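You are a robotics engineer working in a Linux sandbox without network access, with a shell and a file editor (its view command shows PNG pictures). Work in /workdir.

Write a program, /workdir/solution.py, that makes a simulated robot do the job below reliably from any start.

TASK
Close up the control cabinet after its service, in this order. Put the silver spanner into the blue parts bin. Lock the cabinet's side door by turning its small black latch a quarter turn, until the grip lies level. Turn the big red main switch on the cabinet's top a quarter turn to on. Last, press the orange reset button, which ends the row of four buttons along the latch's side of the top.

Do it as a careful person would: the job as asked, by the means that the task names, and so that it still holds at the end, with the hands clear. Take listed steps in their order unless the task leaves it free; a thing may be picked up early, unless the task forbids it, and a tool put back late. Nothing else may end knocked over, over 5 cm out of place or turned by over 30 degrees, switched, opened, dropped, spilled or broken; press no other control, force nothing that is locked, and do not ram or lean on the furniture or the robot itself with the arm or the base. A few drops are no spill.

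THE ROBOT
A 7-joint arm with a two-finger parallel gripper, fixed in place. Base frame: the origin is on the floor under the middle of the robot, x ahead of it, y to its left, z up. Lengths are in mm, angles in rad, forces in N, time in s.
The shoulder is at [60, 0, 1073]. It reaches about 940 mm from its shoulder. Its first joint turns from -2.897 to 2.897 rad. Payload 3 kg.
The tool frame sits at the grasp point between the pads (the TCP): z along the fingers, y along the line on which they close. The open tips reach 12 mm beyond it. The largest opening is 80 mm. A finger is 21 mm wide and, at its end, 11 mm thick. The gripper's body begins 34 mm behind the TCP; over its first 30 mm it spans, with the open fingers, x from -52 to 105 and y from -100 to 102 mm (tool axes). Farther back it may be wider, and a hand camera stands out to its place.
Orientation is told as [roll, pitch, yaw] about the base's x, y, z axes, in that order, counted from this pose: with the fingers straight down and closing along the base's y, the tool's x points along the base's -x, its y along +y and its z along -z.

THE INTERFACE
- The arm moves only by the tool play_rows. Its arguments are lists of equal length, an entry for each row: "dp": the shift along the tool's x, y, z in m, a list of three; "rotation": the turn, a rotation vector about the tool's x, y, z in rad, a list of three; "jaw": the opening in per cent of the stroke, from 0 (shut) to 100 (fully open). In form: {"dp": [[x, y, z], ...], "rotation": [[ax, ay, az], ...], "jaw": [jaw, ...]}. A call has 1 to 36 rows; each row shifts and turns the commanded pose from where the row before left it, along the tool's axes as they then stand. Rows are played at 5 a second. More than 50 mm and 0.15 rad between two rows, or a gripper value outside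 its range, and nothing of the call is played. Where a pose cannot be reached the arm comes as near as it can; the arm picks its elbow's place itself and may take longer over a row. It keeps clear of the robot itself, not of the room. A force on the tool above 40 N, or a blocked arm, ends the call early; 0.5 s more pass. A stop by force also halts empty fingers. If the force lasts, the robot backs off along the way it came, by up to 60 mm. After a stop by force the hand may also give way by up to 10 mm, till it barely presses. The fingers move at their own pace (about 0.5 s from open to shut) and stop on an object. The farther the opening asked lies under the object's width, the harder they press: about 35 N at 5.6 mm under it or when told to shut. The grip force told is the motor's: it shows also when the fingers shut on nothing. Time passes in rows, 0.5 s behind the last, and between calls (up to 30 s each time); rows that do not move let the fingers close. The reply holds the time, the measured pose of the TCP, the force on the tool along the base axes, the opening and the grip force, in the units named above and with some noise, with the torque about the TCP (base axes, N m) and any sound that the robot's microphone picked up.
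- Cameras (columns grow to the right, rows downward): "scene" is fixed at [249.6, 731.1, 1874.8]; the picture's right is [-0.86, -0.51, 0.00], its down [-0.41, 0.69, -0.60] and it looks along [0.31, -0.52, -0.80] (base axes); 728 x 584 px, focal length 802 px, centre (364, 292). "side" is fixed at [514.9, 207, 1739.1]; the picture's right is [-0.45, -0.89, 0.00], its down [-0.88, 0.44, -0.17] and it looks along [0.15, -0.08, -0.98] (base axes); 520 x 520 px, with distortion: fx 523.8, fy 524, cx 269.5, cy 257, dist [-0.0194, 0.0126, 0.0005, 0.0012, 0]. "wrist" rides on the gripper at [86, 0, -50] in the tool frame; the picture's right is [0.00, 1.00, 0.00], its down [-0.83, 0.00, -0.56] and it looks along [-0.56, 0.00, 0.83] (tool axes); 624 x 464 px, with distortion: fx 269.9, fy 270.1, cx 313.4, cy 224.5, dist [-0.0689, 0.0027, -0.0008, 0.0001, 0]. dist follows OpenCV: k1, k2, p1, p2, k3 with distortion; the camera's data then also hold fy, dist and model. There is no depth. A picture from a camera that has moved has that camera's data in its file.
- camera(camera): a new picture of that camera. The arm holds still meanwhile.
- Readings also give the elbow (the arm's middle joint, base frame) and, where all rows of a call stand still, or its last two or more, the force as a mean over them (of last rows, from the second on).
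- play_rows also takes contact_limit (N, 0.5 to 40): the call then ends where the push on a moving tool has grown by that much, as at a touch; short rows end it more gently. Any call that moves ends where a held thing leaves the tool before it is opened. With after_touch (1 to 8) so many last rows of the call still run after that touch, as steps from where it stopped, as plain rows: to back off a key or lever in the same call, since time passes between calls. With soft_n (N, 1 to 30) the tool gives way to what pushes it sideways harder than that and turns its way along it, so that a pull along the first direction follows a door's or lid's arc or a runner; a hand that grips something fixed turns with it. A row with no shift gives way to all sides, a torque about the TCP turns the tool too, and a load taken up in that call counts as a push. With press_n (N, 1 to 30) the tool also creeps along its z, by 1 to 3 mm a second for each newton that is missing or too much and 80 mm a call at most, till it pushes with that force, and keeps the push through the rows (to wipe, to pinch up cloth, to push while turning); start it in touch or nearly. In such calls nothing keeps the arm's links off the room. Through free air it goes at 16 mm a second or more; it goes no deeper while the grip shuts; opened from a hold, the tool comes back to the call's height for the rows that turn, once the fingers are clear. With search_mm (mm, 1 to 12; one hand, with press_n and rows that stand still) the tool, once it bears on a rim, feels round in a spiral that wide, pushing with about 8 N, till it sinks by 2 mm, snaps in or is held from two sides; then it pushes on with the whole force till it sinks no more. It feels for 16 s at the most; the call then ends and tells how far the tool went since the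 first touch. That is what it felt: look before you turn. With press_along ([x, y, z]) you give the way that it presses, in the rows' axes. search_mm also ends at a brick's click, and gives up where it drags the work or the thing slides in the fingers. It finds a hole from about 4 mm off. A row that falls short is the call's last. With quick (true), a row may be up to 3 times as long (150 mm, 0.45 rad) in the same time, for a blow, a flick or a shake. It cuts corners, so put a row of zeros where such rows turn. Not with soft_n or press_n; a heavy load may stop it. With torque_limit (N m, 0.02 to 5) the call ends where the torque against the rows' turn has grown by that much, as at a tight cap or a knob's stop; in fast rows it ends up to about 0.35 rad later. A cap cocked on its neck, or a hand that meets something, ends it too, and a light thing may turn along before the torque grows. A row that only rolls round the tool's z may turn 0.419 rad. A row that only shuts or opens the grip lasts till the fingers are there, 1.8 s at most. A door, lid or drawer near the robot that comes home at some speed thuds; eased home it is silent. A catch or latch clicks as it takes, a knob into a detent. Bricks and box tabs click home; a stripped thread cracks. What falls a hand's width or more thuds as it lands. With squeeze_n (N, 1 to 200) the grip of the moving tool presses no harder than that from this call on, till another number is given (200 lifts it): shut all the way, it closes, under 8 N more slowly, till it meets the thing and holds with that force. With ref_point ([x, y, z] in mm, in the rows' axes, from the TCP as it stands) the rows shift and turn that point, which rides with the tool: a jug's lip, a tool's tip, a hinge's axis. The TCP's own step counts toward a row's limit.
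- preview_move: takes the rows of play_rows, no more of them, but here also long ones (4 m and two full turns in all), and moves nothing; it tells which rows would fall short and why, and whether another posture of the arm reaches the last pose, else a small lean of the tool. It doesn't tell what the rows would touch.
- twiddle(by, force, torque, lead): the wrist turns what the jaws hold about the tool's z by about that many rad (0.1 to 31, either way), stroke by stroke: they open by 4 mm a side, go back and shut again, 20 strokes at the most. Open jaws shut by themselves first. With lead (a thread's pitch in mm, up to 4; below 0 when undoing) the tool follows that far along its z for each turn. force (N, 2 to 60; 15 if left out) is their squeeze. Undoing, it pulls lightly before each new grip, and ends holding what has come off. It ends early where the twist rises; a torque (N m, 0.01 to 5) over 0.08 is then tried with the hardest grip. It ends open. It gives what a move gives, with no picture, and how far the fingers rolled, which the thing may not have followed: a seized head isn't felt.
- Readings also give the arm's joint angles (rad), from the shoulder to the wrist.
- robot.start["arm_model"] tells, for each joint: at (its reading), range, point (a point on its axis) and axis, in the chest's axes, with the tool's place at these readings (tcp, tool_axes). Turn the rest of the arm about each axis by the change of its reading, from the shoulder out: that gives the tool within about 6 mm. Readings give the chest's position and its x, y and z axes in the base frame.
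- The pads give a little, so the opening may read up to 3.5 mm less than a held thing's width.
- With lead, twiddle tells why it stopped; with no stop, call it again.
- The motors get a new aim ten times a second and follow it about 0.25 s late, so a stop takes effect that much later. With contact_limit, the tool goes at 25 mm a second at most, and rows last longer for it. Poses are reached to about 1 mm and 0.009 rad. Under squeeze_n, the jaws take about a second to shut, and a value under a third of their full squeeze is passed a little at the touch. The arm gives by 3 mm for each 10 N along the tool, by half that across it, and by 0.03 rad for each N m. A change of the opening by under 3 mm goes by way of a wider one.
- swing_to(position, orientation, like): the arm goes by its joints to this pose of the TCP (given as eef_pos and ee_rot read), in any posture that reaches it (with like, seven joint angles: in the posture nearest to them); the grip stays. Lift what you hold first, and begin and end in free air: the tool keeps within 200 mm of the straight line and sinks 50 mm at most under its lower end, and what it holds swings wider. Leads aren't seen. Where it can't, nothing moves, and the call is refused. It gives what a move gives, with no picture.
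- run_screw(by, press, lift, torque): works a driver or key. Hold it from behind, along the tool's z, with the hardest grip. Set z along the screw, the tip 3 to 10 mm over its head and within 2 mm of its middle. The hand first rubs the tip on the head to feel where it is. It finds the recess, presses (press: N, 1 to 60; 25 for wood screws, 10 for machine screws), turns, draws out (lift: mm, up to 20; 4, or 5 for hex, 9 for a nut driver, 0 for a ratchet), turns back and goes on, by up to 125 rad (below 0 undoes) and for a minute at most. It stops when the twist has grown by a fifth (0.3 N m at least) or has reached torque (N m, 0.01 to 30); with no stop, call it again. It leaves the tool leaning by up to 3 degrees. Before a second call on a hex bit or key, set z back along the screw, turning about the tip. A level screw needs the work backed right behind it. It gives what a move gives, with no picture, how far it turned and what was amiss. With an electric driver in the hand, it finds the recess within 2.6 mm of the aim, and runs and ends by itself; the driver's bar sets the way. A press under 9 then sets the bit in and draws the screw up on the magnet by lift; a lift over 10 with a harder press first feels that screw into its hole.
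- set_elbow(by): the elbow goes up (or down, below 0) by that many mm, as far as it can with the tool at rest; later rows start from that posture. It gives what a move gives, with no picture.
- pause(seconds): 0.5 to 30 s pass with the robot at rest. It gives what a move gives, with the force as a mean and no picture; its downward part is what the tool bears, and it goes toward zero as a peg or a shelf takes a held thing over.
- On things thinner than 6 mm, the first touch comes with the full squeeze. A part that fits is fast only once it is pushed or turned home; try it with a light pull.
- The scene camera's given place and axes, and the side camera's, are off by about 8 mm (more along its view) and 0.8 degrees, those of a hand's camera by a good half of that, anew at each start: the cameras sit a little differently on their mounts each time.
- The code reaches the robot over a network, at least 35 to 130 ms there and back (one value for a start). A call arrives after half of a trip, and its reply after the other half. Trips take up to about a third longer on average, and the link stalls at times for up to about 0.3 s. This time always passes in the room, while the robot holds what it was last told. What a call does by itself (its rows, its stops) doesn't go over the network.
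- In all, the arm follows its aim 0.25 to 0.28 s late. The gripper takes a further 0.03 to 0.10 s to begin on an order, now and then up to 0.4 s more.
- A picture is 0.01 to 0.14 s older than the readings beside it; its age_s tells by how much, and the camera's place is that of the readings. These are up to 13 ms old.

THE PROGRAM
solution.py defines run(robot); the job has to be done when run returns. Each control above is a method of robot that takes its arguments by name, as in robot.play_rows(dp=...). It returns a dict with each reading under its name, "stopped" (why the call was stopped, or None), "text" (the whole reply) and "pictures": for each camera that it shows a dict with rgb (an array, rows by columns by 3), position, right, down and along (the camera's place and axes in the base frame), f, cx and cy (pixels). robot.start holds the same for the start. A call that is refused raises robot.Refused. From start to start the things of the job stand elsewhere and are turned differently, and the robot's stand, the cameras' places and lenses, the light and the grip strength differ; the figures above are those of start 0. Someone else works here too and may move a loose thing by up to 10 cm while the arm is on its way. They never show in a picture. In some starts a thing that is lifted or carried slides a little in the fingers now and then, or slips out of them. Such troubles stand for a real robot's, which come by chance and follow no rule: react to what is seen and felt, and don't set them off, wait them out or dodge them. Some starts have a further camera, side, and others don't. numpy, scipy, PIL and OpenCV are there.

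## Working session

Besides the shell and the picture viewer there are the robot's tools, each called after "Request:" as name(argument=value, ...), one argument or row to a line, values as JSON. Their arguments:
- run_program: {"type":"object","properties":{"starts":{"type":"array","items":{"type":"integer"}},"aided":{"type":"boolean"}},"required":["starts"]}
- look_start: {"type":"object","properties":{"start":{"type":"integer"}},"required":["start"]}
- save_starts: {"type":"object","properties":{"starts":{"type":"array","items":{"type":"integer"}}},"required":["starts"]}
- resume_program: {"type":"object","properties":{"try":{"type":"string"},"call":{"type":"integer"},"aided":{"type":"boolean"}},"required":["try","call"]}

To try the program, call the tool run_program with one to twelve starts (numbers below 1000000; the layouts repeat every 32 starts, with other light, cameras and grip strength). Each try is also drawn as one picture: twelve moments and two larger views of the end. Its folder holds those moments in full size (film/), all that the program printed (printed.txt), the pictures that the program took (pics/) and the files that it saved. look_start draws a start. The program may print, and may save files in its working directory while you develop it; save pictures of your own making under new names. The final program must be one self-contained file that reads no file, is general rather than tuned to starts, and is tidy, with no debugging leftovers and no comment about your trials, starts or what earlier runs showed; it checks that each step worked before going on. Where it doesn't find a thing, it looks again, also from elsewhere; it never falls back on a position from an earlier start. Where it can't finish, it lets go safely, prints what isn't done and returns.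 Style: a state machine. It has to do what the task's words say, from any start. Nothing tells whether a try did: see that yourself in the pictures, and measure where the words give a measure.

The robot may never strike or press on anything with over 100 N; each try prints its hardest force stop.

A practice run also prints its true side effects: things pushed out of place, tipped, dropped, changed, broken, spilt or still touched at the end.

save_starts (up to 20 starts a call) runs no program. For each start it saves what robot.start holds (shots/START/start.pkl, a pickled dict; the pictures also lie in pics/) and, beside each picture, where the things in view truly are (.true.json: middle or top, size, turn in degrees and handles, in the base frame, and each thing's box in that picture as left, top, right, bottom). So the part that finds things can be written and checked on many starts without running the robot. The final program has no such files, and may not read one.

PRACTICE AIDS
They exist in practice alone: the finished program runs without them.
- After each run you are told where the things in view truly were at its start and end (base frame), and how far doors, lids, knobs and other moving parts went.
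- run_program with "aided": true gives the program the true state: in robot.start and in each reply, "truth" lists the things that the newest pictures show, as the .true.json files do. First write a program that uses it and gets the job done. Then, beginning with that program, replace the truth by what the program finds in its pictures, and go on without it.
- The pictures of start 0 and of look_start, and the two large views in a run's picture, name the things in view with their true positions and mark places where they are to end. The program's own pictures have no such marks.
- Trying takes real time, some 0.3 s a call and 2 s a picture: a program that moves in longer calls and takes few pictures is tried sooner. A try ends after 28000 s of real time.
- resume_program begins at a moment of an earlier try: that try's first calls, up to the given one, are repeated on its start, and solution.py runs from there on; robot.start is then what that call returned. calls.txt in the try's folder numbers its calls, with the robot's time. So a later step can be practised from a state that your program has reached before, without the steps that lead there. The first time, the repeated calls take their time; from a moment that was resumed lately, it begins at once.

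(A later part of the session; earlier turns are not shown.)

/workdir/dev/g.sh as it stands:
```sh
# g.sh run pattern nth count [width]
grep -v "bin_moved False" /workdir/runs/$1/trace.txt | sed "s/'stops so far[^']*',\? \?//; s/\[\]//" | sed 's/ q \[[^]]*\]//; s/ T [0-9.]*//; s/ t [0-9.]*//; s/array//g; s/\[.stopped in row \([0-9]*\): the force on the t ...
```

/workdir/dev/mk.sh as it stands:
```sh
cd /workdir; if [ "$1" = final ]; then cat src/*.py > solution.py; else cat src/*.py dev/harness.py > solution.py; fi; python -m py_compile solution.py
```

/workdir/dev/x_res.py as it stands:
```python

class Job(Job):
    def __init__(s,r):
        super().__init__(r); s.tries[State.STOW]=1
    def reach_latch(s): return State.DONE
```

```bash
cd /workdir; for r in 15 16 2 18 21 11; do grep -A0 -h "fit_propped\|^SURVEY" runs/038_start$r/trace.txt | grep fit_propped | sed 's/.*array(//; s/  */ /g' | awk -v r=$r '{printf "%s: %s  ", r, $0; if(NR%3==0) print ""}'; echo; done; sh dev/g.sh 038_start21 ^PLUCK 1 16 200; sh dev/mk.sh; cat dev/x_res.py >> solution.py
```

```text
15: [135., 229., -0., 272., -8.]), 0.32, 0.93)  15: [125., 223., 11., 272., -8.]), 0.36, 0.9)  15: [ -1., 274., 1., -0., -1.]), 0.58, 0.83)  
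15: [ -1., 272., 4., -1., 0.]), 0.61, 0.76)  15: [ -3., 273., 2., 181., -2.]), 0.69, 0.8)  15: [ -2., 273., 2., 182., -2.]), 0.68, 0.78)  
15: [127., 216., 7., 273., -7.]), 0.3, 0.93)  15: [136., 207., -1., 271., -8.]), 0.33, 0.92)  
16: [-21., 273., 40., 111., 26.]), 0.67, 0.88)  
2: [-12., 273., 10., 164., 9.]), 0.41, 0.86)  2: [-52., 326., 5., 168., 2.]), 0.47, 0.8)  2: [ 90., 279., 52., 170., 48.]), 0.52, 0.8)  
2: [-138., 264., 6., 271., -2.]), 0.5, 0.64)  2: [-48., 291., 13., 183., -12.]), 0.4, 0.83)  2: [-65., 330., 3., 345., 4.]), 0.54, 0.77)  
2: [-138., 261., 8., 91., -1.]), 0.49, 0.71)  
18: [-109., 375., 78., 3., 79.]), 0.49, 0.65)  18: [ 9., 222., 11., 291., 1.]), 0.48, 0.89)  18: [ 4., 233., 6., 111., 3.]), 0.46, 0.93)  
18: [ 8., 221., 11., 290., 3.]), 0.49, 0.95)  18: [ -4., 215., 8., 112., 4.]), 0.42, 0.88)  18: [-112., 375., 64., 6., 78.]), 0.49, 0.68)  
18: [-109., 372., 83., 3., 79.]), 0.53, 0.61)  18: [-112., 369., 76., 5., 76.]), 0.53, 0.63)  18: [122., 169., 16., 131., 39.]), 0.34, 0.95)  

21: [-29., 256., 5., 50., 1.]), 0.64, 0.9)  21: [-111., 302., 69., 38., 70.]), 0.44, 0.74)  21: [-21., 265., 39., 98., 24.]), 0.72, 0.89)  

11: [ 83., 250., 4., 322., 2.]), 0.55, 0.9)  11: [127., 210., 8., 273., -9.]), 0.35, 0.91)  11: [130., 206., 11., 96., 13.]), 0.3, 0.92)  
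11: [ 58., 508., 39., 512., -9.]), 0.55, 0.57)  11: [ 9., 308., 4., 177., 8.]), 0.52, 0.95)  11: [123., 475., 62., 479., -50.]), 0.47, 0.63)  
11: [126., 207., 12., 273., -11.]), 0.32, 0.91)  
PLUCK
 pic 31 ('spanner', ([-20., 265., 42., 97., 154.])) ('parts bin', ([-52., 441., 62., 12., 0.]))
 play_ 5 {'cl': 5} [-21.7 266.9 101.6] F [-0.7, 0.0, 0.4] open 30.1 
 play_ 3 {'cl': 5} [-22.1 266.5 48.3] F [0.6, 0.7, 0.2] open 30.1 
 play_ 2 {'cl': 3} [-21.7 266.4 42. ] F [0.5, -0.4, -0.6] open 30.1 
 play_ 2 {'squeeze_n': 20} [-21.6 266.3 41.8] F [0.2, 0.2, -0.1] open 13.1 G 20.2 
 play_ 2 {'squeeze_n': 20} [-21.5 266.4 41.8] F [0.7, 0.0, -0.2] open 13.1 G 19.9 
STOW
 play_ 23 [-75.4 477.2 234.9] F [0.3, -0.2, 1.2] open 6.5 ['heard: thud'] inhand [ 96. -18. 119.] vs [ 3. -0. -1.] tilt 107 vs 60
 pic 33 ('spanner', ([-59., 509., 79., 93., 118.])) ('parts bin', ([-52., 441., 62., 12., 0.]))
 play_ 4 {'cl': 4} [-75.6 477.6 227.7] F [0.5, 0.2, -0.1] open 0.0 ['stopped in row 1: the held thing left the tool] inhand [179. -30. 128.] vs [ 3. -0. -1.] tilt 179 vs 60
CHECK_BIN
 pic 34 ('spanner', ([-42., 467., 8., 89., 179.])) ('parts bin', ([-52., 441., 62., 12., 0.]))
 spanner_in_bin True
RETURN_BIN
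REACH_LATCH
```

Request:
resume_program(
  try="037_start239",
  call=37,
  aided=true,
)

```text
start 239: the program ran to its end; ended at 436 s after 113 calls; force stops 0; side effects: none; picture: runs/039_start239/film.png
truly, at the start (base frame, mm): spanner middle [615.0, 499.0, 734.0], turned 51.0 degrees; parts bin middle [570.0, 700.0, 792.0], turned -90.0 degrees; cabinet latch middle [416.0, 288.0, 602.0], turned to 0.0 degrees (shut 0.0, open 90.0); main switch middle [566.0, 315.0, 753.0], turned to 0.0 degrees (shut 0.0, open 90.0); reset button middle [472.0, 278.0, 743.0], slid to -0.0 (shut 0.0, open 4.0)
truly, at the end (base frame, mm): spanner middle [561.0, 597.0, 806.0], turned 137.0 degrees; parts bin middle [570.0, 700.0, 792.0], turned -90.0 degrees; cabinet latch middle [416.0, 288.0, 602.0], turned to 0.0 degrees (shut 0.0, open 90.0); main switch middle [566.0, 315.0, 753.0], turned to 0.0 degrees (shut 0.0, open 90.0); reset button middle [472.0, 278.0, 743.0], slid to -0.0 (shut 0.0, open 4.0); lift up button middle [662.0, 422.0, 738.0], slid to -0.0 (shut 0.0, open 4.0); lift down button middle [662.0, 372.0, 738.0], slid to -0.0 (shut 0.0, open 4.0); vacuum off button middle [662.0, 322.0, 738.0], slid to -0.0 (shut 0.0, open 4.0); belt start button middle [472.0, 422.0, 738.0], slid to -0.0 (shut 0.0, open 4.0); vacuum on button middle [662.0, 278.0, 743.0], slid to -0.0 (shut 0.0, open 4.0); belt back button middle [472.0, 372.0, 738.0], slid to -0.0 (shut 0.0, open 4.0); belt stop button middle [472.0, 322.0, 738.0], slid to -0.0 (shut 0.0, open 4.0); top column stage middle [571.0, 974.0, 903.0], slid to -0.0 (shut -125.0, open 125.0)
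truly, parts that move: cabinet latch turns from 0 (shut) to 90 (open) degrees: 0 at the start, 0 to 0 on the way, 0 at the end; main switch turns from 0 (shut) to 90 (open) degrees: 0 at the start, 0 to 0 on the way, 0 at the end; reset button slides from 0 (shut) to 4 (open) mm: -0 at the start, -0 to -0 on the way, -0 at the end; belt stop button slides from 0 (shut) to 4 (open) mm: -0 at the start, -0 to -0 on the way, -0 at the end; vacuum on button slides from 0 (shut) to 4 (open) mm: -0 at the start, -0 to -0 on the way, -0 at the end; belt back button slides from 0 (shut) to 4 (open) mm: -0 at the start, -0 to -0 on the way, -0 at the end; vacuum off button slides from 0 (shut) to 4 (open) mm: -0 at the start, -0 to -0 on the way, -0 at the end; lift down button slides from 0 (shut) to 4 (open) mm: -0 at the start, -0 to -0 on the way, -0 at the end
.. SURVEY INSPECT CHECK_BIN SURVEY CHOOSE SURVEY CHOOSE SURVEY INSPECT Stopped: the spanner is not to be seen. Not done: put the spanner into the bin; lock the door; turn the main switch on; press the reset button.
```

```bash
cd /workdir; ls; ls dev runs | head -120; wc -l src/*.py
```

```text
__pycache__
dev
pics
runs
shots
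solution.py
src
start0
dev:
b1.py
b2.py
ba0.py
ba1.py
ba2.py
c1.py
data.py
e1.py
e2.py
e3.py
e4.py
e5.py
e6.py
ed.py
env.py
f.sh
final_v1.py
final_v2.py
g.sh
g1.py
g2.py
g3.py
h.sh
harness.py
k1.py
k2.py
k3.py
k4.py
k5.py
k6.py
kin0.py
l1.py
l2.py
lib0.py
m_scene.jpg
m_side.jpg
m_wrist.jpg
mk.sh
mont.py
nd.sh
pics.py
r11.pkl
s1.py
s2.py
s3.py
src_v1
src_v2
src_v3
src_v4
src_v5
src_v6
surv.pkl
t.py
t10.py
t11.py
t12.py
t13.py
t14.py
t15.py
t16.py
t2.py
t3.py
t3b.py
t4.py
t5.py
t6.py
t7.py
t8.py
t9.py
t_coarse.py
t_plan.py
tr.sh
truth.py
u1.py
u2.py
v.jpg
v1.py
v2.jpg
vis0.py
x9.pkl
x_btn.py
x_chaos.py
x_drop.py
x_err.py
x_grasp.py
x_grip.py
x_lift.py
x_res.py
x_res2.py
x_wall.py

runs:
003_start9
004_start9
005_start9
006_start16
007_start9
008_start9
009_start28
010_start0
010_start15
011_start12
011_start14
011_start17
011_start28
011_start4
011_start5
011_start6
011_start8
012_start0
012_start15
013_start12
013_start15
013_start24
013_start28
013_start3
013_start9
014_start11
014_start21
  122 src/a_head.py
  184 src/b_arm.py
  191 src/c_see.py
  300 src/d_things.py
  284 src/e_plan.py
  442 src/f_job.py
 1523 total
```

```bash
cd /workdir; cat src/a_head.py src/b_arm.py
```

```text
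"""Close up the control cabinet: stow the spanner, lock the door, switch on, press reset.

Lengths are in mm and poses are 4 x 4 matrices. Once the cabinet is found, all work is
done in the cabinet frame: origin on the top under the main switch, x across the top away
from the latch's door, y along the rows of buttons toward the free end of the top, z up.
"""
import contextlib
import functools
import itertools
import warnings
from collections import Counter, namedtuple
from enum import Enum, auto

import cv2
import numpy as np
from scipy.optimize import least_squares
from scipy.spatial.transform import Rotation

# ---------------------------------------------------------------- shapes of the things

BUTTONS = [(colour, side * 95, y) for side in (-1, 1)
           for colour, y in (("red", 8), ("yellow", 58), ("green", 108))]
BUTTON_HEIGHT, BUTTON_RADIUS = 9.5, 14
LABELS = [(0, -53.9, 36.1, 7)] + [(side * 59.1, y, 19.05, 13.5)  # centre x, y and half sizes
                                  for side in (-1, 1) for y in (-35.9, 8.2, 58.3, 108.4)]
RESET_BUTTON = (-95, -36, 16)
TOP_X, TOP_Y = (-128, 141), (-76, 547)
BIN_RIM, BIN_FOOT = (75, 117.5), (70, 112)  # half sizes
BIN_HEIGHT, BIN_LIP = 125, 71
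SPANNER_RING, SPANNER_HEAD = (-76, 10.5), (72, 14)  # place along the spanner, and half its width there
SPANNER_SHANK = [(-67, 6), (0, 6.4), (35, 7.3), (60, 9.3)]
SPANNER_LENGTH, SPANNER_THICKNESS, SPANNER_BALANCE = 174, 6, 3


class Unfinished(Exception):
    """The job cannot be carried on; the message says why."""


# ---------------------------------------------------------------- geometry

def shift(x=0.0, y=0.0, z=0.0):
    pose = np.eye(4)
    pose[:3, 3] = x, y, z
    return pose


def spin(vector):
    pose = np.eye(4)
    pose[:3, :3] = Rotation.from_rotvec(vector).as_matrix()
    return pose


def turn(axis, degrees):
    return spin(np.eye(3)["xyz".index(axis)] * np.radians(degrees))


def flat(x, y, yaw):
    """A place on the top, turned by yaw degrees."""
    return shift(x, y) @ turn("z", yaw)


def tilted(places):
    """Poses for rows of x, y, z, yaw and the upward tilt of the x axis (degrees)."""
    poses = np.tile(np.eye(4), (len(places), 1, 1))
    poses[:, :3, 3] = places[:, :3]
    poses[:, :3, :3] = Rotation.from_euler("ZY", places[:, 3:] * [1, -1], degrees=True).as_matrix()
    return poses


FINGERS_DOWN = np.diag([-1.0, 1.0, -1.0, 1.0])


def hand_pose(x, y, z, yaw, lean=0):
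    """Fingers down and leaning toward yaw, with the hand camera behind them."""
    return shift(x, y, z) @ turn("z", yaw) @ turn("y", -lean) @ FINGERS_DOWN


def heading(poses):
    """The yaw (rad) that is left of a hand's pose when it is tipped back to fingers down."""
    return np.arctan2(-poses[..., 1, 0] - poses[..., 0, 1], poses[..., 1, 1] - poses[..., 0, 0])


def apply(pose, points):
    return np.asarray(points, float) @ pose[:3, :3].T + pose[:3, 3]


def difference(a, b):
    """Shift (outer axes) and rotation vector (axes of a) that lead from pose a to pose b."""
    return b[:3, 3] - a[:3, 3], Rotation.from_matrix(a[:3, :3].T @ b[:3, :3]).as_rotvec()


def distance(a, b):
    return np.linalg.norm(a[..., :3, 3] - b[..., :3, 3], axis=-1)


def between(a, b, step, angle):
    """Evenly spaced poses after a, up to and including b."""
    move, rotation = difference(a, b)
    count = int(max(1, np.ceil(np.linalg.norm(move) / step), np.ceil(np.linalg.norm(rotation) / angle)))
    return [shift(*move * k / count) @ a @ spin(rotation * k / count) for k in range(1, count + 1)]


def corners(half_x, half_y, z=0.0):
    return np.array([(half_x, half_y, z), (-half_x, half_y, z), (-half_x, -half_y, z), (half_x, -half_y, z)])


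def on_top(points, inset):
    return ((points[..., 0] > TOP_X[0] + inset) & (points[..., 0] < TOP_X[1] - inset)
            & (points[..., 1] > TOP_Y[0] + inset) & (points[..., 1] < TOP_Y[1] - inset))


def grid(*axes):
    return np.stack(np.meshgrid(*axes, indexing="ij"), -1)


def offsets(step, longest):
    """Level shifts, the shortest first."""
    table = step * grid(*[np.arange(-(longest // step), longest // step + 1)] * 2, [0]).reshape(-1, 3)
    length = np.linalg.norm(table, axis=1)
    return table[length.argsort()][np.sort(length) <= longest]


# ---------------------------------------------------------------- the arm

WRIST_BEHIND_TCP, WRIST_OFFSET, STRETCH = 207, 88, 708


class Kinematics:
    """The arm's model, for many sets of joint angles at once (base frame)."""

    def __init__(self, start):
        model, chest = start["arm_model"], np.array(start["chest position"])
        self.rest, self.limits = np.array(model["at"]), np.array(model["range"])
        self.points, self.axes = np.array(model["point"]) + chest, np.array(model["axis"])
        self.axes /= np.linalg.norm(self.axes, axis=1)[:, None]
        self.tool = shift(*np.array(model["tcp"]) + chest)
        self.tool[:3, :3] = np.transpose(model["tool_axes"])
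        self.shoulder = self.points[1]

    def forward(self, joints):
        """The tool's poses, and a point on each joint's axis with its direction."""
        pose, points, axes = np.tile(np.eye(4), (len(joints), 1, 1)), [], []
        for i, (point, axis) in enumerate(zip(self.points, self.axes)):
            points.append(pose[:, :3, :3] @ point + pose[:, :3, 3])
            axes.append(pose[:, :3, :3] @ axis)
            angle, cross = (joints[:, i] - self.rest[i])[:, None, None], np.cross(np.eye(3), axis)
            pose[:, :3, :3] = pose[:, :3, :3] @ (
                np.eye(3) + np.sin(angle) * cross + (1 - np.cos(angle)) * (cross @ cross))
            pose[:, :3, 3] = points[-1] - pose[:, :3, :3] @ point
        return pose @ self.tool, np.stack(points, 1), np.stack(axes, 1)

    def inverse(self, goals, seeds, rounds=40):
        """Joint angles for the goals, and whether they reach them with room at the joints' ends."""
        joints = np.array(seeds, float)
        low, high = self.limits[:, 0] + 0.2, self.limits[:, 1] - 0.2
        low[3] = 0.75
        for _ in range(rounds):
            pose, points, axes = self.forward(joints)
            twist = Rotation.from_matrix(goals[..., :3, :3] @ pose[:, :3, :3].transpose(0, 2, 1))
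            error = np.hstack([(goals[..., :3, 3] - pose[:, :3, 3]) / 300, twist.as_rotvec()])
            jacobian = np.concatenate([np.cross(axes, pose[:, None, :3, 3] - points) / 300, axes], 2)
            damping = np.eye(6) * (1e-4 + 0.05 * (error ** 2).sum(1))[:, None, None]
            change = jacobian @ np.linalg.solve(jacobian.transpose(0, 2, 1) @ jacobian + damping, error[..., None])
            joints = joints + change[..., 0]
            inside = ((joints > low) & (joints < high)).all(1)
            joints = np.clip(joints, low, high)
        return joints, inside & (np.linalg.norm(error, axis=1) < 0.003)

    def wrist(self, goals):
        return goals[:, :3, 3] - WRIST_BEHIND_TCP * goals[:, :3, 2] - self.shoulder

    def within_reach(self, goals):
        wrist = self.wrist(goals)
        along = (wrist * goals[:, :3, 2]).sum(1)
        across = np.linalg.norm(np.cross(wrist, goals[:, :3, 2]), axis=1)
        return np.hypot(along, across - WRIST_OFFSET) < STRETCH

    def roll(self, goals):
        """About where the last joint stands for goals with the fingers more or less down."""
        wrist, middle = self.wrist(goals), self.limits[6].mean()
        return (np.arctan2(wrist[:, 1], wrist[:, 0]) - heading(goals) - middle + np.pi) % (2 * np.pi) - np.pi + middle

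    def overhand(self, goals):
        """Elbow-up postures for such goals."""
        wrist = self.wrist(goals)
        seeds = np.tile([0, 0.5, 0, 1.7, 0, 0.8, 0], (len(goals), 1))
        seeds[:, 0], seeds[:, 6] = np.arctan2(wrist[:, 1], wrist[:, 0]), self.roll(goals)
        return self.inverse(goals, seeds, 25)

    def beside(self, goal):
        """An elbow-up posture for a goal with the fingers about level and pointing to the arm's right, or None."""
        wrist = self.wrist(goal[None])[0]
        joints, reached = self.inverse(goal[None], [[np.arctan2(wrist[1], wrist[0]), 0.4, 0.1, 2.2, -1.5, 1.6, 1.1]])
        return joints[0] if reached[0] else None

    def balls(self, joints):
        """Centres and radii of balls that cover the forearm and the wrist."""
        pose, points, axes = self.forward(joints)
        wrist, along, side = points[:, 4], axes[:, 4], axes[:, 5]
        balls = [(wrist + side * s - along * a, r) for s, a, r in (
            (0, 0, 52), (40, 0, 52), (75, 0, 52), (80, 60, 42), (75, 120, 40), (45, 180, 45), (0, 260, 60))]
        balls += [(pose[:, :3, 3] - pose[:, :3, 2] * back, 45) for back in (160, 207, 245)]
        return np.stack([centre for centre, _ in balls], 1), np.array([r for _, r in balls])


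def measured_pose(reading):
    pose = shift(*reading["eef_pos"])
    pose[:3, :3] = Rotation.from_euler("xyz", reading["ee_rot"]).as_matrix()
    return pose @ FINGERS_DOWN


class Arm:
    """Moves the tool through poses given in the working frame."""

    def __init__(self, robot):
        self.robot, self.reading = robot, robot.start
        self.model = Kinematics(robot.start)
        self.frame = np.eye(4)
        self.commanded = measured_pose(robot.start)
        self.jaw = 80
        self.clicks = 0

    @property
    def pose(self):
        return np.linalg.inv(self.frame) @ self.commanded

    @property
    def opening(self):
        return self.reading["opening"]

    def note(self, reading, goal=None):
        """Takes in a reply, and tells whether the move ran to its end."""
        self.reading = reading
        self.clicks += any(line.startswith("heard") and "click" in line for line in reading["text"].split("\n"))
        arrived = not reading["stopped"] and "out of reach" not in reading["text"]
        self.commanded = measured_pose(reading)
        if arrived and goal is not None:
            # Under load the arm gives, and the next rows still start from where it was sent.
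            if distance(self.frame @ goal, self.commanded) < 2 or np.linalg.norm(reading["ft_force"]) > 3:
                self.commanded = self.frame @ goal
        return arrived

    def rows(self, poses):
        steps = [np.linalg.inv(a) @ b for a, b in zip([self.pose] + poses, poses)]
        return {"dp": [(step[:3, 3] / 1000).tolist() for step in steps],
                "rotation": [Rotation.from_matrix(step[:3, :3]).as_rotvec().tolist() for step in steps],
                "jaw": [self.jaw / 0.8] * len(steps)}

    def follow(self, poses, **options):
        """Plays the poses as rows and comes to rest. False if the arm was stopped or fell short."""
        poses = list(poses) + [poses[-1]]
        for i in range(0, len(poses), 36):
            part = poses[i:i + 36]
            reply = self.robot.play_rows(**self.rows(part), **options)
            if not self.note(reply, None if "press_n" in options else part[-1]):
                return False
        return True

    def move(self, goal, step=35, angle=0.12, **options):
        """A straight move, corrected once if it ends beside the goal."""
        arrived = self.follow(between(self.pose, goal, step, angle), **options)
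        if arrived and "press_n" not in options and distance(self.pose, goal) > 1:
            return self.follow([goal], **options)
        return arrived

    def grip(self, opening, **options):
        """Sets the fingers and waits till they are there or have stopped on something."""
        self.jaw = opening
        for count in range(4):
            before = self.opening
            self.move(self.pose, **options)
            if abs(self.opening - opening) < 1.5 or (count and abs(self.opening - before) < 0.7):
                return

    def carry(self, goal, lateness):
        """A straight way to the goal, turning round the side that the last joint allows.

        The greater the lateness, the later on the way the hand tips over."""
        start = self.pose
        yaw = heading(goal) - heading(start)
        roll_a, roll_b = self.model.roll(self.frame @ np.array([start, goal]))
        yaw += 2 * np.pi * np.round((roll_a - roll_b - yaw) / (2 * np.pi))
        move, tip = difference(start, goal @ spin([0, 0, yaw]))
        parts = np.linspace(0, 1, int(2 + max(np.linalg.norm(move) / 20, (np.linalg.norm(tip) + abs(yaw)) / 0.11)))
        return np.array([shift(*move * part) @ start @ spin(tip * part ** lateness) @ spin([0, 0, -yaw * part])
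                         for part in parts])

    def posture(self, goal):
        """An elbow-up posture for the goal, or None."""
        joints, reached = self.model.overhand(self.frame @ goal[None])
        return joints[0] if reached[0] else None

    def swing(self, goal, joints):
        """Goes by the joints to the goal, in the given posture."""
        pose = self.frame @ goal @ FINGERS_DOWN
        with warnings.catch_warnings():
            warnings.simplefilter("ignore")
            angles = Rotation.from_matrix(pose[:3, :3]).as_euler("xyz")
        try:
            reply = self.robot.swing_to(position=pose[:3, 3].tolist(), orientation=angles.tolist(),
                                        like=joints.tolist())
        except self.robot.Refused:
            return False
        return self.note(reply, goal) and self.move(goal)
```

```bash
cd /workdir; cat src/c_see.py src/d_things.py
```

```text
# ---------------------------------------------------------------- pictures

class View:
    """One picture, with its camera placed in the working frame."""

    def __init__(self, picture):
        self.rgb = np.ascontiguousarray(picture["rgb"])
        self.lens = np.array([[picture["f"], 0, picture["cx"]],
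                              [0, picture.get("fy", picture["f"]), picture["cy"]], [0, 0, 1]], float)
        self.dist = np.array(picture.get("dist", np.zeros(5)), float)
        left, _, right = np.linalg.svd(np.column_stack([picture["right"], picture["down"], picture["along"]]))
        self.given = shift(*picture["position"])
        self.given[:3, :3] = left @ right
        self.pose = self.given
        self.grey = self.rgb.astype(np.float32).mean(2)
        smooth = cv2.GaussianBlur(self.rgb.astype(np.float32), (0, 0), 0.6)
        self.blue = (smooth[..., 2] - smooth[..., :2].max(2)) / (smooth[..., 2] + 15)
        self.free = np.zeros_like(self.grey)
        self.free[4:int(self.lens[1, 2] + 0.2 * self.lens[1, 1]), 4:-4] = 1

    def place(self, frame, mount):
        """Puts the camera into a frame, corrected by its mount's shift (mm) and turn (mrad)."""
        self.pose = np.linalg.inv(frame) @ self.given @ shift(*mount[:3]) @ spin(mount[3:] / 1000)

    def project(self, points):
        local = (np.asarray(points, float) - self.pose[:3, 3]) @ self.pose[:3, :3]
        depth = np.maximum(local[..., 2], 1e-6)
        x, y = np.clip(local[..., 0] / depth, -3, 3), np.clip(local[..., 1] / depth, -3, 3)
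        k1, k2, p1, p2, k3 = self.dist
        r2 = np.minimum(x * x + y * y, 3.5)
        gain = 1 + r2 * (k1 + r2 * (k2 + r2 * k3))
        bent = np.stack([x * gain + 2 * p1 * x * y + p2 * (r2 + 2 * x * x),
                         y * gain + p1 * (r2 + 2 * y * y) + 2 * p2 * x * y], -1)
        return bent * self.lens.diagonal()[:2] + self.lens[:2, 2]

    def cover(self, outline):
        """Marks the part of the picture that is hidden by a held thing with this outline."""
        cv2.fillPoly(self.free, [self.project(outline).astype(np.int32)], 0)

    def shows(self, pixels):
        """Which pixels lie in the part of the hand camera's picture that the fingers and their load leave free."""
        return sample(self.free, pixels) > 0.5

    def rays(self, pixels):
        ideal = cv2.undistortPointsIter(np.reshape(pixels, (-1, 1, 2)).astype(float), self.lens, self.dist,
                                        None, None, (3, 30, 1e-9))[:, 0]
        return np.column_stack([ideal, np.ones(len(ideal))]) @ self.pose[:3, :3].T


def sample(image, pixels):
    """The image's values at any array of pixel positions; zero outside the picture."""
    pixels = np.asarray(pixels, np.float32)
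    table = pixels.reshape(len(pixels), -1, 2)
    return cv2.remap(image, table, None, cv2.INTER_LINEAR).reshape(pixels.shape[:-1])


def find_edges(view, image, points, tangents, outward, reach, least):
    """Looks across model edges for the strongest outward rise of the image, within reach pixels.

    Returns which edges were found, where they lie in the picture, and their normals there."""
    pixels = view.project(points)
    along = view.project(points + tangents) - pixels
    along /= np.linalg.norm(along, axis=1)[:, None] + 1e-9
    normals = along[:, ::-1] * [1, -1]
    normals *= np.sign(((view.project(points + outward) - pixels) * normals).sum(1))[:, None]
    steps = np.arange(-reach - 1, reach + 1.01, 0.25)
    strip = (pixels[:, None, None] + normals[:, None, None] * steps[:, None, None]
             + along[:, None, None] * np.arange(-2, 3)[:, None])
    profile = sample(image, strip).mean(2)
    rise = profile[:, 8:] - profile[:, :-8]
    best, rows = rise[:, 1:-1].argmax(1) + 1, np.arange(len(points))
    before, peak, after = (rise[rows, best + k] for k in (-1, 0, 1))
    offset = steps[4 + best] + 0.25 * np.clip((before - after) / (2 * (before - 2 * peak + after) - 1e-6), -1, 1)
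    border = reach + 4
    inside = ((pixels > border) & (pixels < np.array(image.shape[::-1]) - border)).all(1)
    found = inside & (peak > least) & (peak >= before) & (peak >= after)
    return found, pixels + normals * offset[:, None], normals


def edge_misfit(view, points, found, pixels, normals):
    """By how many pixels the model's points lie beside the edges that were found for them."""
    return ((view.project(points) - pixels) * normals).sum(1)[found]


# ---------------------------------------------------------------- finding the cabinet

def colour_spots(view):
    """Centres and areas of compact green, yellow and red spots."""
    hsv = cv2.cvtColor(cv2.GaussianBlur(view.rgb, (0, 0), 0.7), cv2.COLOR_RGB2HSV_FULL).astype(np.float32)
    hue, saturation, value = hsv[..., 0] * 360 / 256, hsv[..., 1] / 255, hsv[..., 2] / 255
    hues = {"green": (hue > 135) & (hue < 195), "yellow": (hue > 28) & (hue < 64), "red": (hue > 330) | (hue < 10)}
    spots = {}
    for colour, levels in (("green", (0.25, 0.45)), ("yellow", (0.4, 0.55, 0.7)), ("red", (0.3, 0.5))):
        rows = []
        for level in levels:
            mask = hues[colour] & (saturation > level) & (value > 0.25)
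            _, _, stats, centres = cv2.connectedComponentsWithStats(mask.astype(np.uint8))
            for (_, _, width, height, area), centre in zip(stats[1:], centres[1:]):
                compact = 25 < area < 12000 and area > 0.55 * width * height and 0.3 < width / height < 3.3
                if compact and all(np.hypot(*centre - row[:2]) > 3 for row in rows):
                    rows.append((*centre, area))
        spots[colour] = np.reshape(rows, (-1, 3))
    return spots


def spot_cabinet(view):
    """Finds the pattern of coloured buttons in one picture.

    Returns the cabinet's pose in the view's frame and the matched (button, pixel) pairs, or None."""
    seen = {}
    for colour, spots in colour_spots(view).items():
        if len(spots):
            rays = view.rays(spots[:, :2])
            down = rays[:, 2] < -0.25
            # Where each ray is at unit depth under the camera, and the depth at which a button looks that big.
            depth = -rays[:, 2] * view.lens[0, 0] * BUTTON_RADIUS * np.sqrt(np.pi / spots[:, 2])
            seen[colour] = ((rays[:, 0] + 1j * rays[:, 1]) / -rays[:, 2])[down], depth[down], spots[down, :2]
    buttons = [(colour, complex(x, y)) for colour, x, y in BUTTONS if colour in seen and len(seen[colour][0])]
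    best, best_score = None, 0
    for (colour_a, a), (colour_b, b) in itertools.combinations(buttons, 2):
        if a.real == b.real:
            continue
        at_a, at_b = (part.ravel() for part in np.meshgrid(seen[colour_a][0], seen[colour_b][0]))
        scale = (at_b - at_a + 1e-9) / (b - a)
        origin = at_a - scale * a
        misses, nearest = [], []
        for colour, button in buttons:
            places, depth, _ = seen[colour]
            miss = abs((origin + scale * button)[:, None] - places) / abs(scale)[:, None]
            miss[abs(np.log(depth * abs(scale)[:, None])) > 0.6] = np.inf
            misses.append(miss.min(1))
            nearest.append(miss.argmin(1))
        scores = np.clip(1 - (np.array(misses) / 9) ** 2, 0, 1)
        i = scores.sum(0).argmax()
        if scores[:, i].sum() > best_score:
            best_score = scores[:, i].sum()
            best = [(button, seen[colour][0][k[i]], seen[colour][2][k[i]])
                    for (colour, button), k, score in zip(buttons, nearest, scores[:, i]) if score > 0]
    if best_score < 4.2:
        return None
    scale, origin = np.polyfit([button for button, _, _ in best], [place for _, place, _ in best], 1)
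    centre = view.pose[:3, 3] + np.array([origin.real, origin.imag, -1]) / abs(scale) - [0, 0, BUTTON_HEIGHT]
    pairs = [((button.real, button.imag, BUTTON_HEIGHT), pixel) for button, _, pixel in best]
    return shift(*centre) @ turn("z", np.angle(scale, deg=True)), pairs


def label_edges():
    points, outward = [], []
    for (x, y, half_x, half_y), side, part in itertools.product(LABELS, (-1, 1), (-0.5, 0.5)):
        points += [(x + side * half_x, y + part * half_y, -1), (x + part * half_x, y + side * half_y, -1)]
        outward += [(side, 0, 0), (0, side, 0)]
    return np.array(points, float), np.cross([0, 0, 1.0], outward), np.array(outward, float)


def calibrate(views, rough):
    """Fits the cabinet's pose and the hand camera's mount to the buttons, then to the labels' edges.

    Returns both, or None if too little of the panel fits."""
    spread = np.array([40, 40, 40, 5, 5, 5, 5, 9, 9, 9])

    def place(x):
        frame = rough @ shift(*x[:3]) @ turn("z", x[3])
        for view in views:
            view.place(frame, x[4:])
        return frame, x[4:]

    def solve(x, misfit, noise):
        def residuals(x):
            place(x)
            return np.concatenate(misfit() + [x / spread * noise * 0.5])
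        x = least_squares(residuals, x, loss="soft_l1", f_scale=noise, x_scale=spread).x
        place(x)
        return x

    def button_misfit():
        return [(view.project(buttons) - pixels).ravel() for view, buttons, pixels in sightings]

    def label_misfit():
        return [edge_misfit(view, points, *found) for view, found in zip(views, edges)]

    sightings = [(view, *map(np.array, zip(*found[1]))) for view in views if (found := spot_cabinet(view))]
    if len(sightings) < 2:
        return None
    x = solve(np.zeros(len(spread)), button_misfit, 1.0)
    points, tangents, outward = label_edges()
    for reach in (4, 2, 1.5):
        edges = [find_edges(view, view.grey, points, tangents, outward, reach, 15) for view in views]
        x = solve(x, label_misfit, 0.2)
    return place(x) if sum((abs(misfit) < 0.6).sum() >= 30 for misfit in label_misfit()) >= 3 else None


# ---------------------------------------------------------------- finding the bin

@functools.cache
def bin_edges():
    """Points on the bin's upper and upright edges, their directions, and the normals of the two faces there.

    In the bin's frame, the end with the low lip lies toward -y."""
    rim, foot = corners(BIN_RIM[0] - 0.7, BIN_RIM[1] - 0.7, BIN_HEIGHT), corners(*BIN_FOOT)
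    lip = foot + (rim - foot) * BIN_LIP / BIN_HEIGHT
    walls = np.array([(0, 1, -0.04), (-1, 0, -0.04), (0, -1, -0.04), (1, 0, -0.04)])
    edges = []
    for i, top in enumerate((rim, rim, lip, rim)):
        for a, b, other in ((top[i], top[(i + 1) % 4], (0, 0, 1)), (rim[i], foot[i], walls[i - 1])):
            length = np.linalg.norm(b - a)
            along = (b - a) / length
            edges += [(a + along * s, along, walls[i], other) for s in np.arange(10, length - 12, 10)]
    return tuple(map(np.array, zip(*edges)))


def bin_outline(view, pose):
    """Which of the bin's edge points are on its outline in that view, and in the picture."""
    points, _, face_a, face_b = bin_edges()
    sight = apply(np.linalg.inv(pose), view.pose[:3, 3]) - points
    return ((sight * face_a).sum(1) * (sight * face_b).sum(1) < 0) & view.shows(view.project(apply(pose, points)))


def bin_votes(view, place):
    """For each point of the outline in view, 1 if it has blue inside and none outside, else -1."""
    pose, (points, _, face_a, face_b) = flat(*place), bin_edges()
    pixels = view.project(apply(pose, points + np.multiply.outer([-6, 6], face_a + face_b)))
    inner, outer = sample(view.blue, pixels)
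    return np.where(inner - np.maximum(outer, 0) > 0.15, 1, -1)[bin_outline(view, pose) & view.shows(pixels).all(0)]


def bin_moved(view, place):
    """Whether the view shows no bin at that place, or a part of it missing there and all the clearer beside it."""
    votes = bin_votes(view, place)
    if len(votes) >= 12 and votes.mean() < -0.1:
        return True
    beside = (bin_votes(view, place + way).sum() for way in offsets(8, 80) if np.linalg.norm(way) > 15)
    return (votes < 0).sum() >= 4 and max(beside) > max(votes.sum(), 0) + 9


def fit_bin(views, place):
    """Pulls the bin's outline onto the blue edges.

    Returns its place (x, y, yaw), the share of the outline's points in view that fit, and their number."""
    points, tangents, face_a, face_b = bin_edges()

    def misfit(place):
        placed = apply(flat(*place), points)
        return np.concatenate([edge_misfit(view, placed, *found) for view, found in zip(views, edges)])

    for reach in (12, 6, 3):
        pose, edges, expected = flat(*place), [], 0
        model = apply(pose, points), tangents @ pose[:3, :3].T, (face_a + face_b) @ pose[:3, :3].T
        for view in views:
            outline = bin_outline(view, pose)
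            found, pixels, normals = find_edges(view, -np.maximum(view.blue, 0), *model, reach, 0.04)
            edges.append((found & outline, pixels, normals))
            expected += outline.sum()
        before = np.array(place, float)
        place = least_squares(lambda x: np.concatenate([misfit(x), (x - before) * 0.1]), before,
                              loss="cauchy", f_scale=reach / 3).x
    return place, (abs(misfit(place)) < 2).sum() / max(expected, 12), expected


def find_bin(views):
    """The bin's place (x, y, yaw), or None: tries its outline all over the top, for blue inside and none outside."""
    cell, corner = 5, np.array([-300, -50, 0])
    space = corner + cell * grid(range(125), range(155), range(28))
    blue = []
    for view in views:
        pixels = view.project(space)
        blue.append(np.where(view.shows(pixels), np.clip(sample(view.blue, pixels), 0.1, 0.5), np.nan).ravel())
    points, _, face_a, face_b = bin_edges()
    centres = grid(np.arange(*TOP_X, 10), np.arange(130, TOP_Y[1] - 20, 10), [0]).reshape(-1, 3)
    guesses = []
    for yaw in range(0, 360, 6):
        sides = [apply(turn("z", yaw), points + depth * (face_a + face_b)) + centres[:, None] for depth in (-7, 7)]
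        cells = (np.round((side - corner) / cell).astype(int) for side in sides)
        inner, outer = (np.ravel_multi_index(side.T, space.shape[:3]) for side in cells)
        match = sum(np.nansum(part[inner] - part[outer], 0) for part in blue)
        guesses.append((match.max(), (*centres[match.argmax(), :2], yaw)))
    fits = [fit_bin(views, guess) for _, guess in sorted(guesses, reverse=True)[:8]]
    place, support, _ = max(fits, key=lambda fit: fit[1] * np.sqrt(fit[2]))
    return place if support > 0.55 else None


# ---------------------------------------------------------------- finding the spanner

# Points about 2 mm apart on an outline and its normals there, as complex numbers, and its height over the top.
Outline = namedtuple("Outline", "points normals height")


def flat_outline():
    along = np.arange(SPANNER_SHANK[0][0] + 2, SPANNER_SHANK[-1][0], 2)
    half = np.interp(along, *zip(*SPANNER_SHANK))
    points, normals = [along + 1j * half, along - 1j * half], [np.full(2 * len(along), 1j)]
    for centre, radius, first, last in ((*SPANNER_RING, 40, 320), (SPANNER_RING[0], 7, 0, 360),
                                        (*SPANNER_HEAD, 50, 135), (*SPANNER_HEAD, 225, 310)):
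        arc = np.exp(1j * np.arange(np.radians(first), np.radians(last), 2 / radius))
        points.append(centre + radius * arc)
        normals.append(arc)
    return Outline(np.concatenate(points), np.concatenate(normals), 4.0)


def bar_outline(ends, half_width, height):
    along, across = np.arange(ends[0] + 3, ends[1] - 2, 1.5), np.arange(-3, 3.1, 1.5) * 1j
    points = [along + 1j * half_width, along - 1j * half_width, across + ends[0], across + ends[1]]
    return Outline(np.concatenate(points), np.repeat([1j, 1], [2 * len(along), 2 * len(across)]), height)


def edge_on_outline():
    """A thin bar. Lines that run on beyond its ends count against it, as their normals lie across those wanted."""
    bar = bar_outline((-87, 87), SPANNER_THICKNESS / 2, 16.0)
    beyond = (np.outer([-1, 1], np.arange(94, 124, 3)) + 1j * SPANNER_THICKNESS * np.array([[[-0.5]], [[0.5]]])).ravel()
    return Outline(np.append(bar.points, beyond), np.append(bar.normals, np.full(len(beyond), 1.8)), bar.height)


LYING_FLAT, ON_EDGE = flat_outline(), edge_on_outline()
SPANNER_COVER = [(side * along, side * half, SPANNER_THICKNESS) for side in (-1, 1)
                 for along, half in ((-88, 11), (-72, 15), (-55, 10), (0, 8), (55, 10), (72, 15), (88, 11))]
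Sighting = namedtuple("Sighting", "place outline fit share")


def plain_ground(points):
    """Which points lie off the top's borders, its labels and its controls."""
    x, y = points[..., 0], points[..., 1]
    plain = (abs(x - TOP_X[0] + 13) > 16) & (abs(x - TOP_X[1]) > 4) & (abs(y - TOP_Y[1]) > 7)
    plain &= (y > TOP_Y[0] + 4) & (np.maximum(abs(x), abs(y)) > 38)
    for centre_x, centre_y, half_x, half_y in LABELS:
        plain &= (abs(x - centre_x) > half_x + 3) | (abs(y - centre_y) > half_y + 3)
        plain &= np.hypot(abs(x) - 95, y - centre_y) > BUTTON_RADIUS + 4
    return plain


def edge_image(grey):
    """How clearly the image shows an edge at each point, with twice its normal's angle as phase."""
    down, right = np.gradient(np.log(cv2.GaussianBlur(grey, (0, 0), 0.8) + 20))
    slope = down + 1j * right
    return slope ** 2 / (abs(slope) ** 2 + 0.03 ** 2)


def edge_field(views, plane, visible):
    """The edges that the views show on a 1 mm grid, and which of its points were seen at all."""
    field, seen = np.zeros(plane.shape[:2], complex), np.zeros(plane.shape[:2])
    for view in views:
        pixels = view.project(plane)
        weight = visible(view, pixels) / np.linalg.norm(plane - view.pose[:3, 3], axis=-1) ** 2
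        field += weight * edge_image(sample(view.grey, pixels))
        seen += weight
    return field / (seen + 1e-12), seen > 0


def best_fit(field, seen, outline, places):
    """Of the places (row, column, degrees), the one where the outline fits the edge field best.

    Returns it with the mean fit of the part that was seen, and that part's share of the outline."""
    phase = np.exp(1j * np.radians(places[:, 2:]))
    at, wanted = places[:, :1] + 1j * places[:, 1:2] + outline.points * phase, (outline.normals * phase) ** 2
    real, imag, share = (sample(part.astype(np.float32), np.stack([at.imag, at.real], -1))
                         for part in (field.real, field.imag, seen))
    fit, share = (real * wanted.real + imag * wanted.imag).mean(1), share.mean(1)
    best = fit.argmax()
    return places[best], fit[best] / max(share[best], 0.1), share[best]


def rough_places(field, outline, allowed):
    """Places (row, column, degrees) in the allowed cells where the edge field looks most like the outline."""
    coarse = [cv2.GaussianBlur(part.astype(np.float32), (0, 0), 1.3)[::2, ::2] for part in (field.real, field.imag)]
    guesses, half = [], int(abs(outline.points).max() / 2) + 1
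    for yaw in range(0, 360, 3):
        phase = np.exp(1j * np.radians(yaw))
        kernel = np.zeros((2 * half + 1, 2 * half + 1), complex)
        cells = np.round(outline.points * phase / 2) + half * (1 + 1j)
        np.add.at(kernel, (cells.real.astype(int), cells.imag.astype(int)), (outline.normals * phase) ** 2)
        match = sum(cv2.filter2D(image, -1, part.astype(np.float32), borderType=cv2.BORDER_CONSTANT)
                    for image, part in zip(coarse, (kernel.real, kernel.imag))) * allowed[::2, ::2]
        i, j = np.unravel_index(match.argmax(), match.shape)
        guesses.append((match[i, j], (2 * i, 2 * j, yaw)))
    return [guess for _, guess in sorted(guesses, reverse=True)[:6]]


def find_spanner(views, bin_place, outline=LYING_FLAT, near=None):
    """The spanner's best place (x, y, yaw) on the top, how well it fits, and how much of it is in view."""
    plane = grid(np.arange(TOP_X[0] - 80, TOP_X[1] + 70), np.arange(TOP_Y[0], TOP_Y[1] + 40), [outline.height])[:, :, 0]
    origin = plane[0, 0] * [1, 1, 0]
    rim, foot = corners(BIN_RIM[0] + 4, BIN_RIM[1] + 4, BIN_HEIGHT + 2), corners(BIN_FOOT[0] + 4, BIN_FOOT[1] + 4)
    ends = apply(flat(*bin_place), np.concatenate([rim, foot]))
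    body = np.linspace(ends[:, None], ends[None], 12).reshape(-1, 3)

    def visible(view, pixels):
        ahead = body[(body - view.pose[:3, 3]) @ view.pose[:3, 2] > 15]
        shadow = np.zeros(view.grey.shape, np.float32)
        if len(ahead):
            cv2.fillConvexPoly(shadow, cv2.convexHull(view.project(ahead).astype(np.int32)), 1)
        behind = plane + (plane - view.pose[:3, 3]) * outline.height / (view.pose[2, 3] - outline.height)
        return plain_ground(behind) & view.shows(pixels) & (sample(shadow, pixels) == 0)

    field, seen = edge_field(views, plane, visible)
    guesses = rough_places(field, outline, on_top(plane, -5)) if near is None else [near - origin]
    around = grid(np.arange(-4, 4.1), np.arange(-4, 4.1), np.arange(-3, 3.1, 0.5)).reshape(-1, 3)
    place, fit, share = best_fit(field, seen, outline, np.concatenate([around + guess for guess in guesses]))
    return Sighting(place + origin, outline, fit, share)


def propped_places(bin_place):
    """Places (see tilted) of a spanner that leans on the bin from outside, or lies across its rim."""
    points, _, walls, tops = bin_edges()
    points, walls = apply(flat(*bin_place), points[tops[:, 2] == 1]), walls[tops[:, 2] == 1]
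    index, skew, overhang, leaning = grid(range(len(points)), range(-70, 71, 5), range(10, 171, 10), (0, 1)).reshape(-1, 4).T
    yaw = np.arctan2(-walls[index, 1], -walls[index, 0]) + np.radians(bin_place[2] + skew)
    tilt = leaning * np.minimum(np.arctan2(points[index, 2], overhang), np.arccos(overhang / SPANNER_LENGTH))
    inward = np.column_stack([np.cos(yaw), np.sin(yaw), 0 * yaw])
    end = points[index] - overhang[:, None] * inward
    end[:, 2] *= 1 - leaning
    centre = end + SPANNER_LENGTH / 2 * (inward * np.cos(tilt)[:, None] + np.outer(np.sin(tilt), [0, 0, 1]))
    stable = np.where(leaning, on_top(end, 0) & (overhang > 25), overhang < SPANNER_LENGTH / 2)
    return np.column_stack([centre, np.degrees(yaw), np.degrees(tilt)])[stable]


def outline_match(views, edges, outline, places):
    """For each place (see tilted), the outline's fit to the views' edge images, and its share in view."""
    poses, match, share = tilted(places), 0, 0
    ends = np.stack([outline.points, outline.points + 1j * outline.normals])
    ends = np.stack([ends.real, ends.imag, np.full(ends.shape, outline.height)], -1)
    ends = ends[:, None] @ poses[:, :3, :3].transpose(0, 2, 1) + poses[:, None, :3, 3]
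    for view, image in zip(views, edges):
        at, onward = view.project(ends)
        wanted, seen = np.exp(2j * np.angle((onward - at) @ [1, -1j])), view.shows(at)
        match += (seen * (sample(image.real, at) * wanted.real + sample(image.imag, at) * wanted.imag)).mean(1)
        share += seen.mean(1)
    return match / len(views), share / len(views)


def fit_propped_spanner(views, bin_place):
    """The best place (see tilted) for a spanner that rests on the bin's wall, its fit, and its share in view."""
    sharp = [edge_image(view.grey) for view in views]
    soft = [cv2.GaussianBlur(image.real, (0, 0), 4) + 1j * cv2.GaussianBlur(image.imag, (0, 0), 4) for image in sharp]
    places, axis = propped_places(bin_place), Outline(np.arange(-80, 81, 20) + 0j, np.full(9, 1j), 4)
    match = np.concatenate([outline_match(views, soft, axis, part)[0] for part in np.array_split(places, 8)])
    seeds = []
    for place in places[np.argsort(-match)[:400]]:
        if len(seeds) < 12 and all(abs(place - seed).max() > 16 for seed in seeds):
            seeds.append(place)
    around, sparse = grid(*[(-1, 0, 1)] * 5).reshape(-1, 5), Outline(LYING_FLAT.points[::3], LYING_FLAT.normals[::3], 4)
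    fits = []
    for place in seeds + [seed * [1, 1, 1, 1, -1] + [0, 0, 0, 180, 0] for seed in seeds]:
        for step in (5, 4, 3, 3, 2, 2, 1, 1):
            match, share = outline_match(views, sharp, sparse, place + step * around)
            place = place + step * around[match.argmax()]
        fits.append((match.max(), share[match.argmax()], place))
    match, share, place = max(fits, key=lambda fit: fit[0])
    return place, match / max(share, 0.3), share


def find_propped_spanner(views, bin_place, rival):
    """The pose of a spanner that rests on the bin's wall, or None unless it fits well, and better than the rival."""
    place, fit, _ = fit_propped_spanner(views, bin_place)
    return tilted(place[None])[0] if place[2] > 20 and fit > max(0.45, rival - 0.1) else None


def spanner_in_bin(view, bin_place):
    """Whether something long, slim and not blue shows inside the bin."""
    pose = flat(*bin_place)
    floor = grid(np.arange(-BIN_FOOT[0], BIN_FOOT[0]), np.arange(-BIN_FOOT[1], BIN_FOOT[1]), [8.0])[:, :, 0]
    eye = apply(np.linalg.inv(pose), view.pose[:3, 3])
    at_rim = floor + (eye - floor) * (BIN_HEIGHT - 8) / (eye[2] - 8)
    pixels = view.project(apply(pose, floor))
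    inside = view.shows(pixels) & (abs(at_rim[..., :2]) < np.subtract(BIN_RIM, 4)).all(-1)
    if not inside.any():
        return False
    blue = sample(view.blue, pixels)
    pale = (inside & (blue < 0.55 * np.median(blue[inside]))).astype(np.uint8)
    contours, _ = cv2.findContours(cv2.morphologyEx(pale, cv2.MORPH_CLOSE, np.ones((7, 7))),
                                   cv2.RETR_EXTERNAL, cv2.CHAIN_APPROX_SIMPLE)
    sizes = [sorted(cv2.minAreaRect(contour)[1]) for contour in contours]
    return any(6 < width < 60 < length for width, length in sizes)


# ---------------------------------------------------------------- reading the latch and the switch

# A grip's face: origin on the pivot, z into the cabinet, x along the grip before it is turned.
Grip = namedtuple("Grip", "face outline")
LATCH_HALF_WIDTH = 5
LATCH = Grip(shift(-178, -26, -130) @ turn("y", 90) @ turn("z", 180), bar_outline((-23, 22), LATCH_HALF_WIDTH, 0))
SWITCH = Grip(hand_pose(0, 0, 48, 135), bar_outline((-18, 26), 6, 0))


def read_grip(view, grip):
    """How far the grip stands turned (degrees), or None if it is not to be made out."""
    steps = np.arange(-45.0, 46)
    plane = apply(grip.face, grid(steps, steps, [0])[:, :, 0])
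    field, seen = edge_field([view], plane, lambda view, pixels: sample(np.ones_like(view.grey), pixels) > 0.99)
    places = grid(np.arange(41, 49.1), np.arange(41, 49.1), np.arange(-20, 110.1)).reshape(-1, 3)
    place, fit, _ = best_fit(field, seen, grip.outline, places)
    return place[2] if fit > 0.35 else None
```

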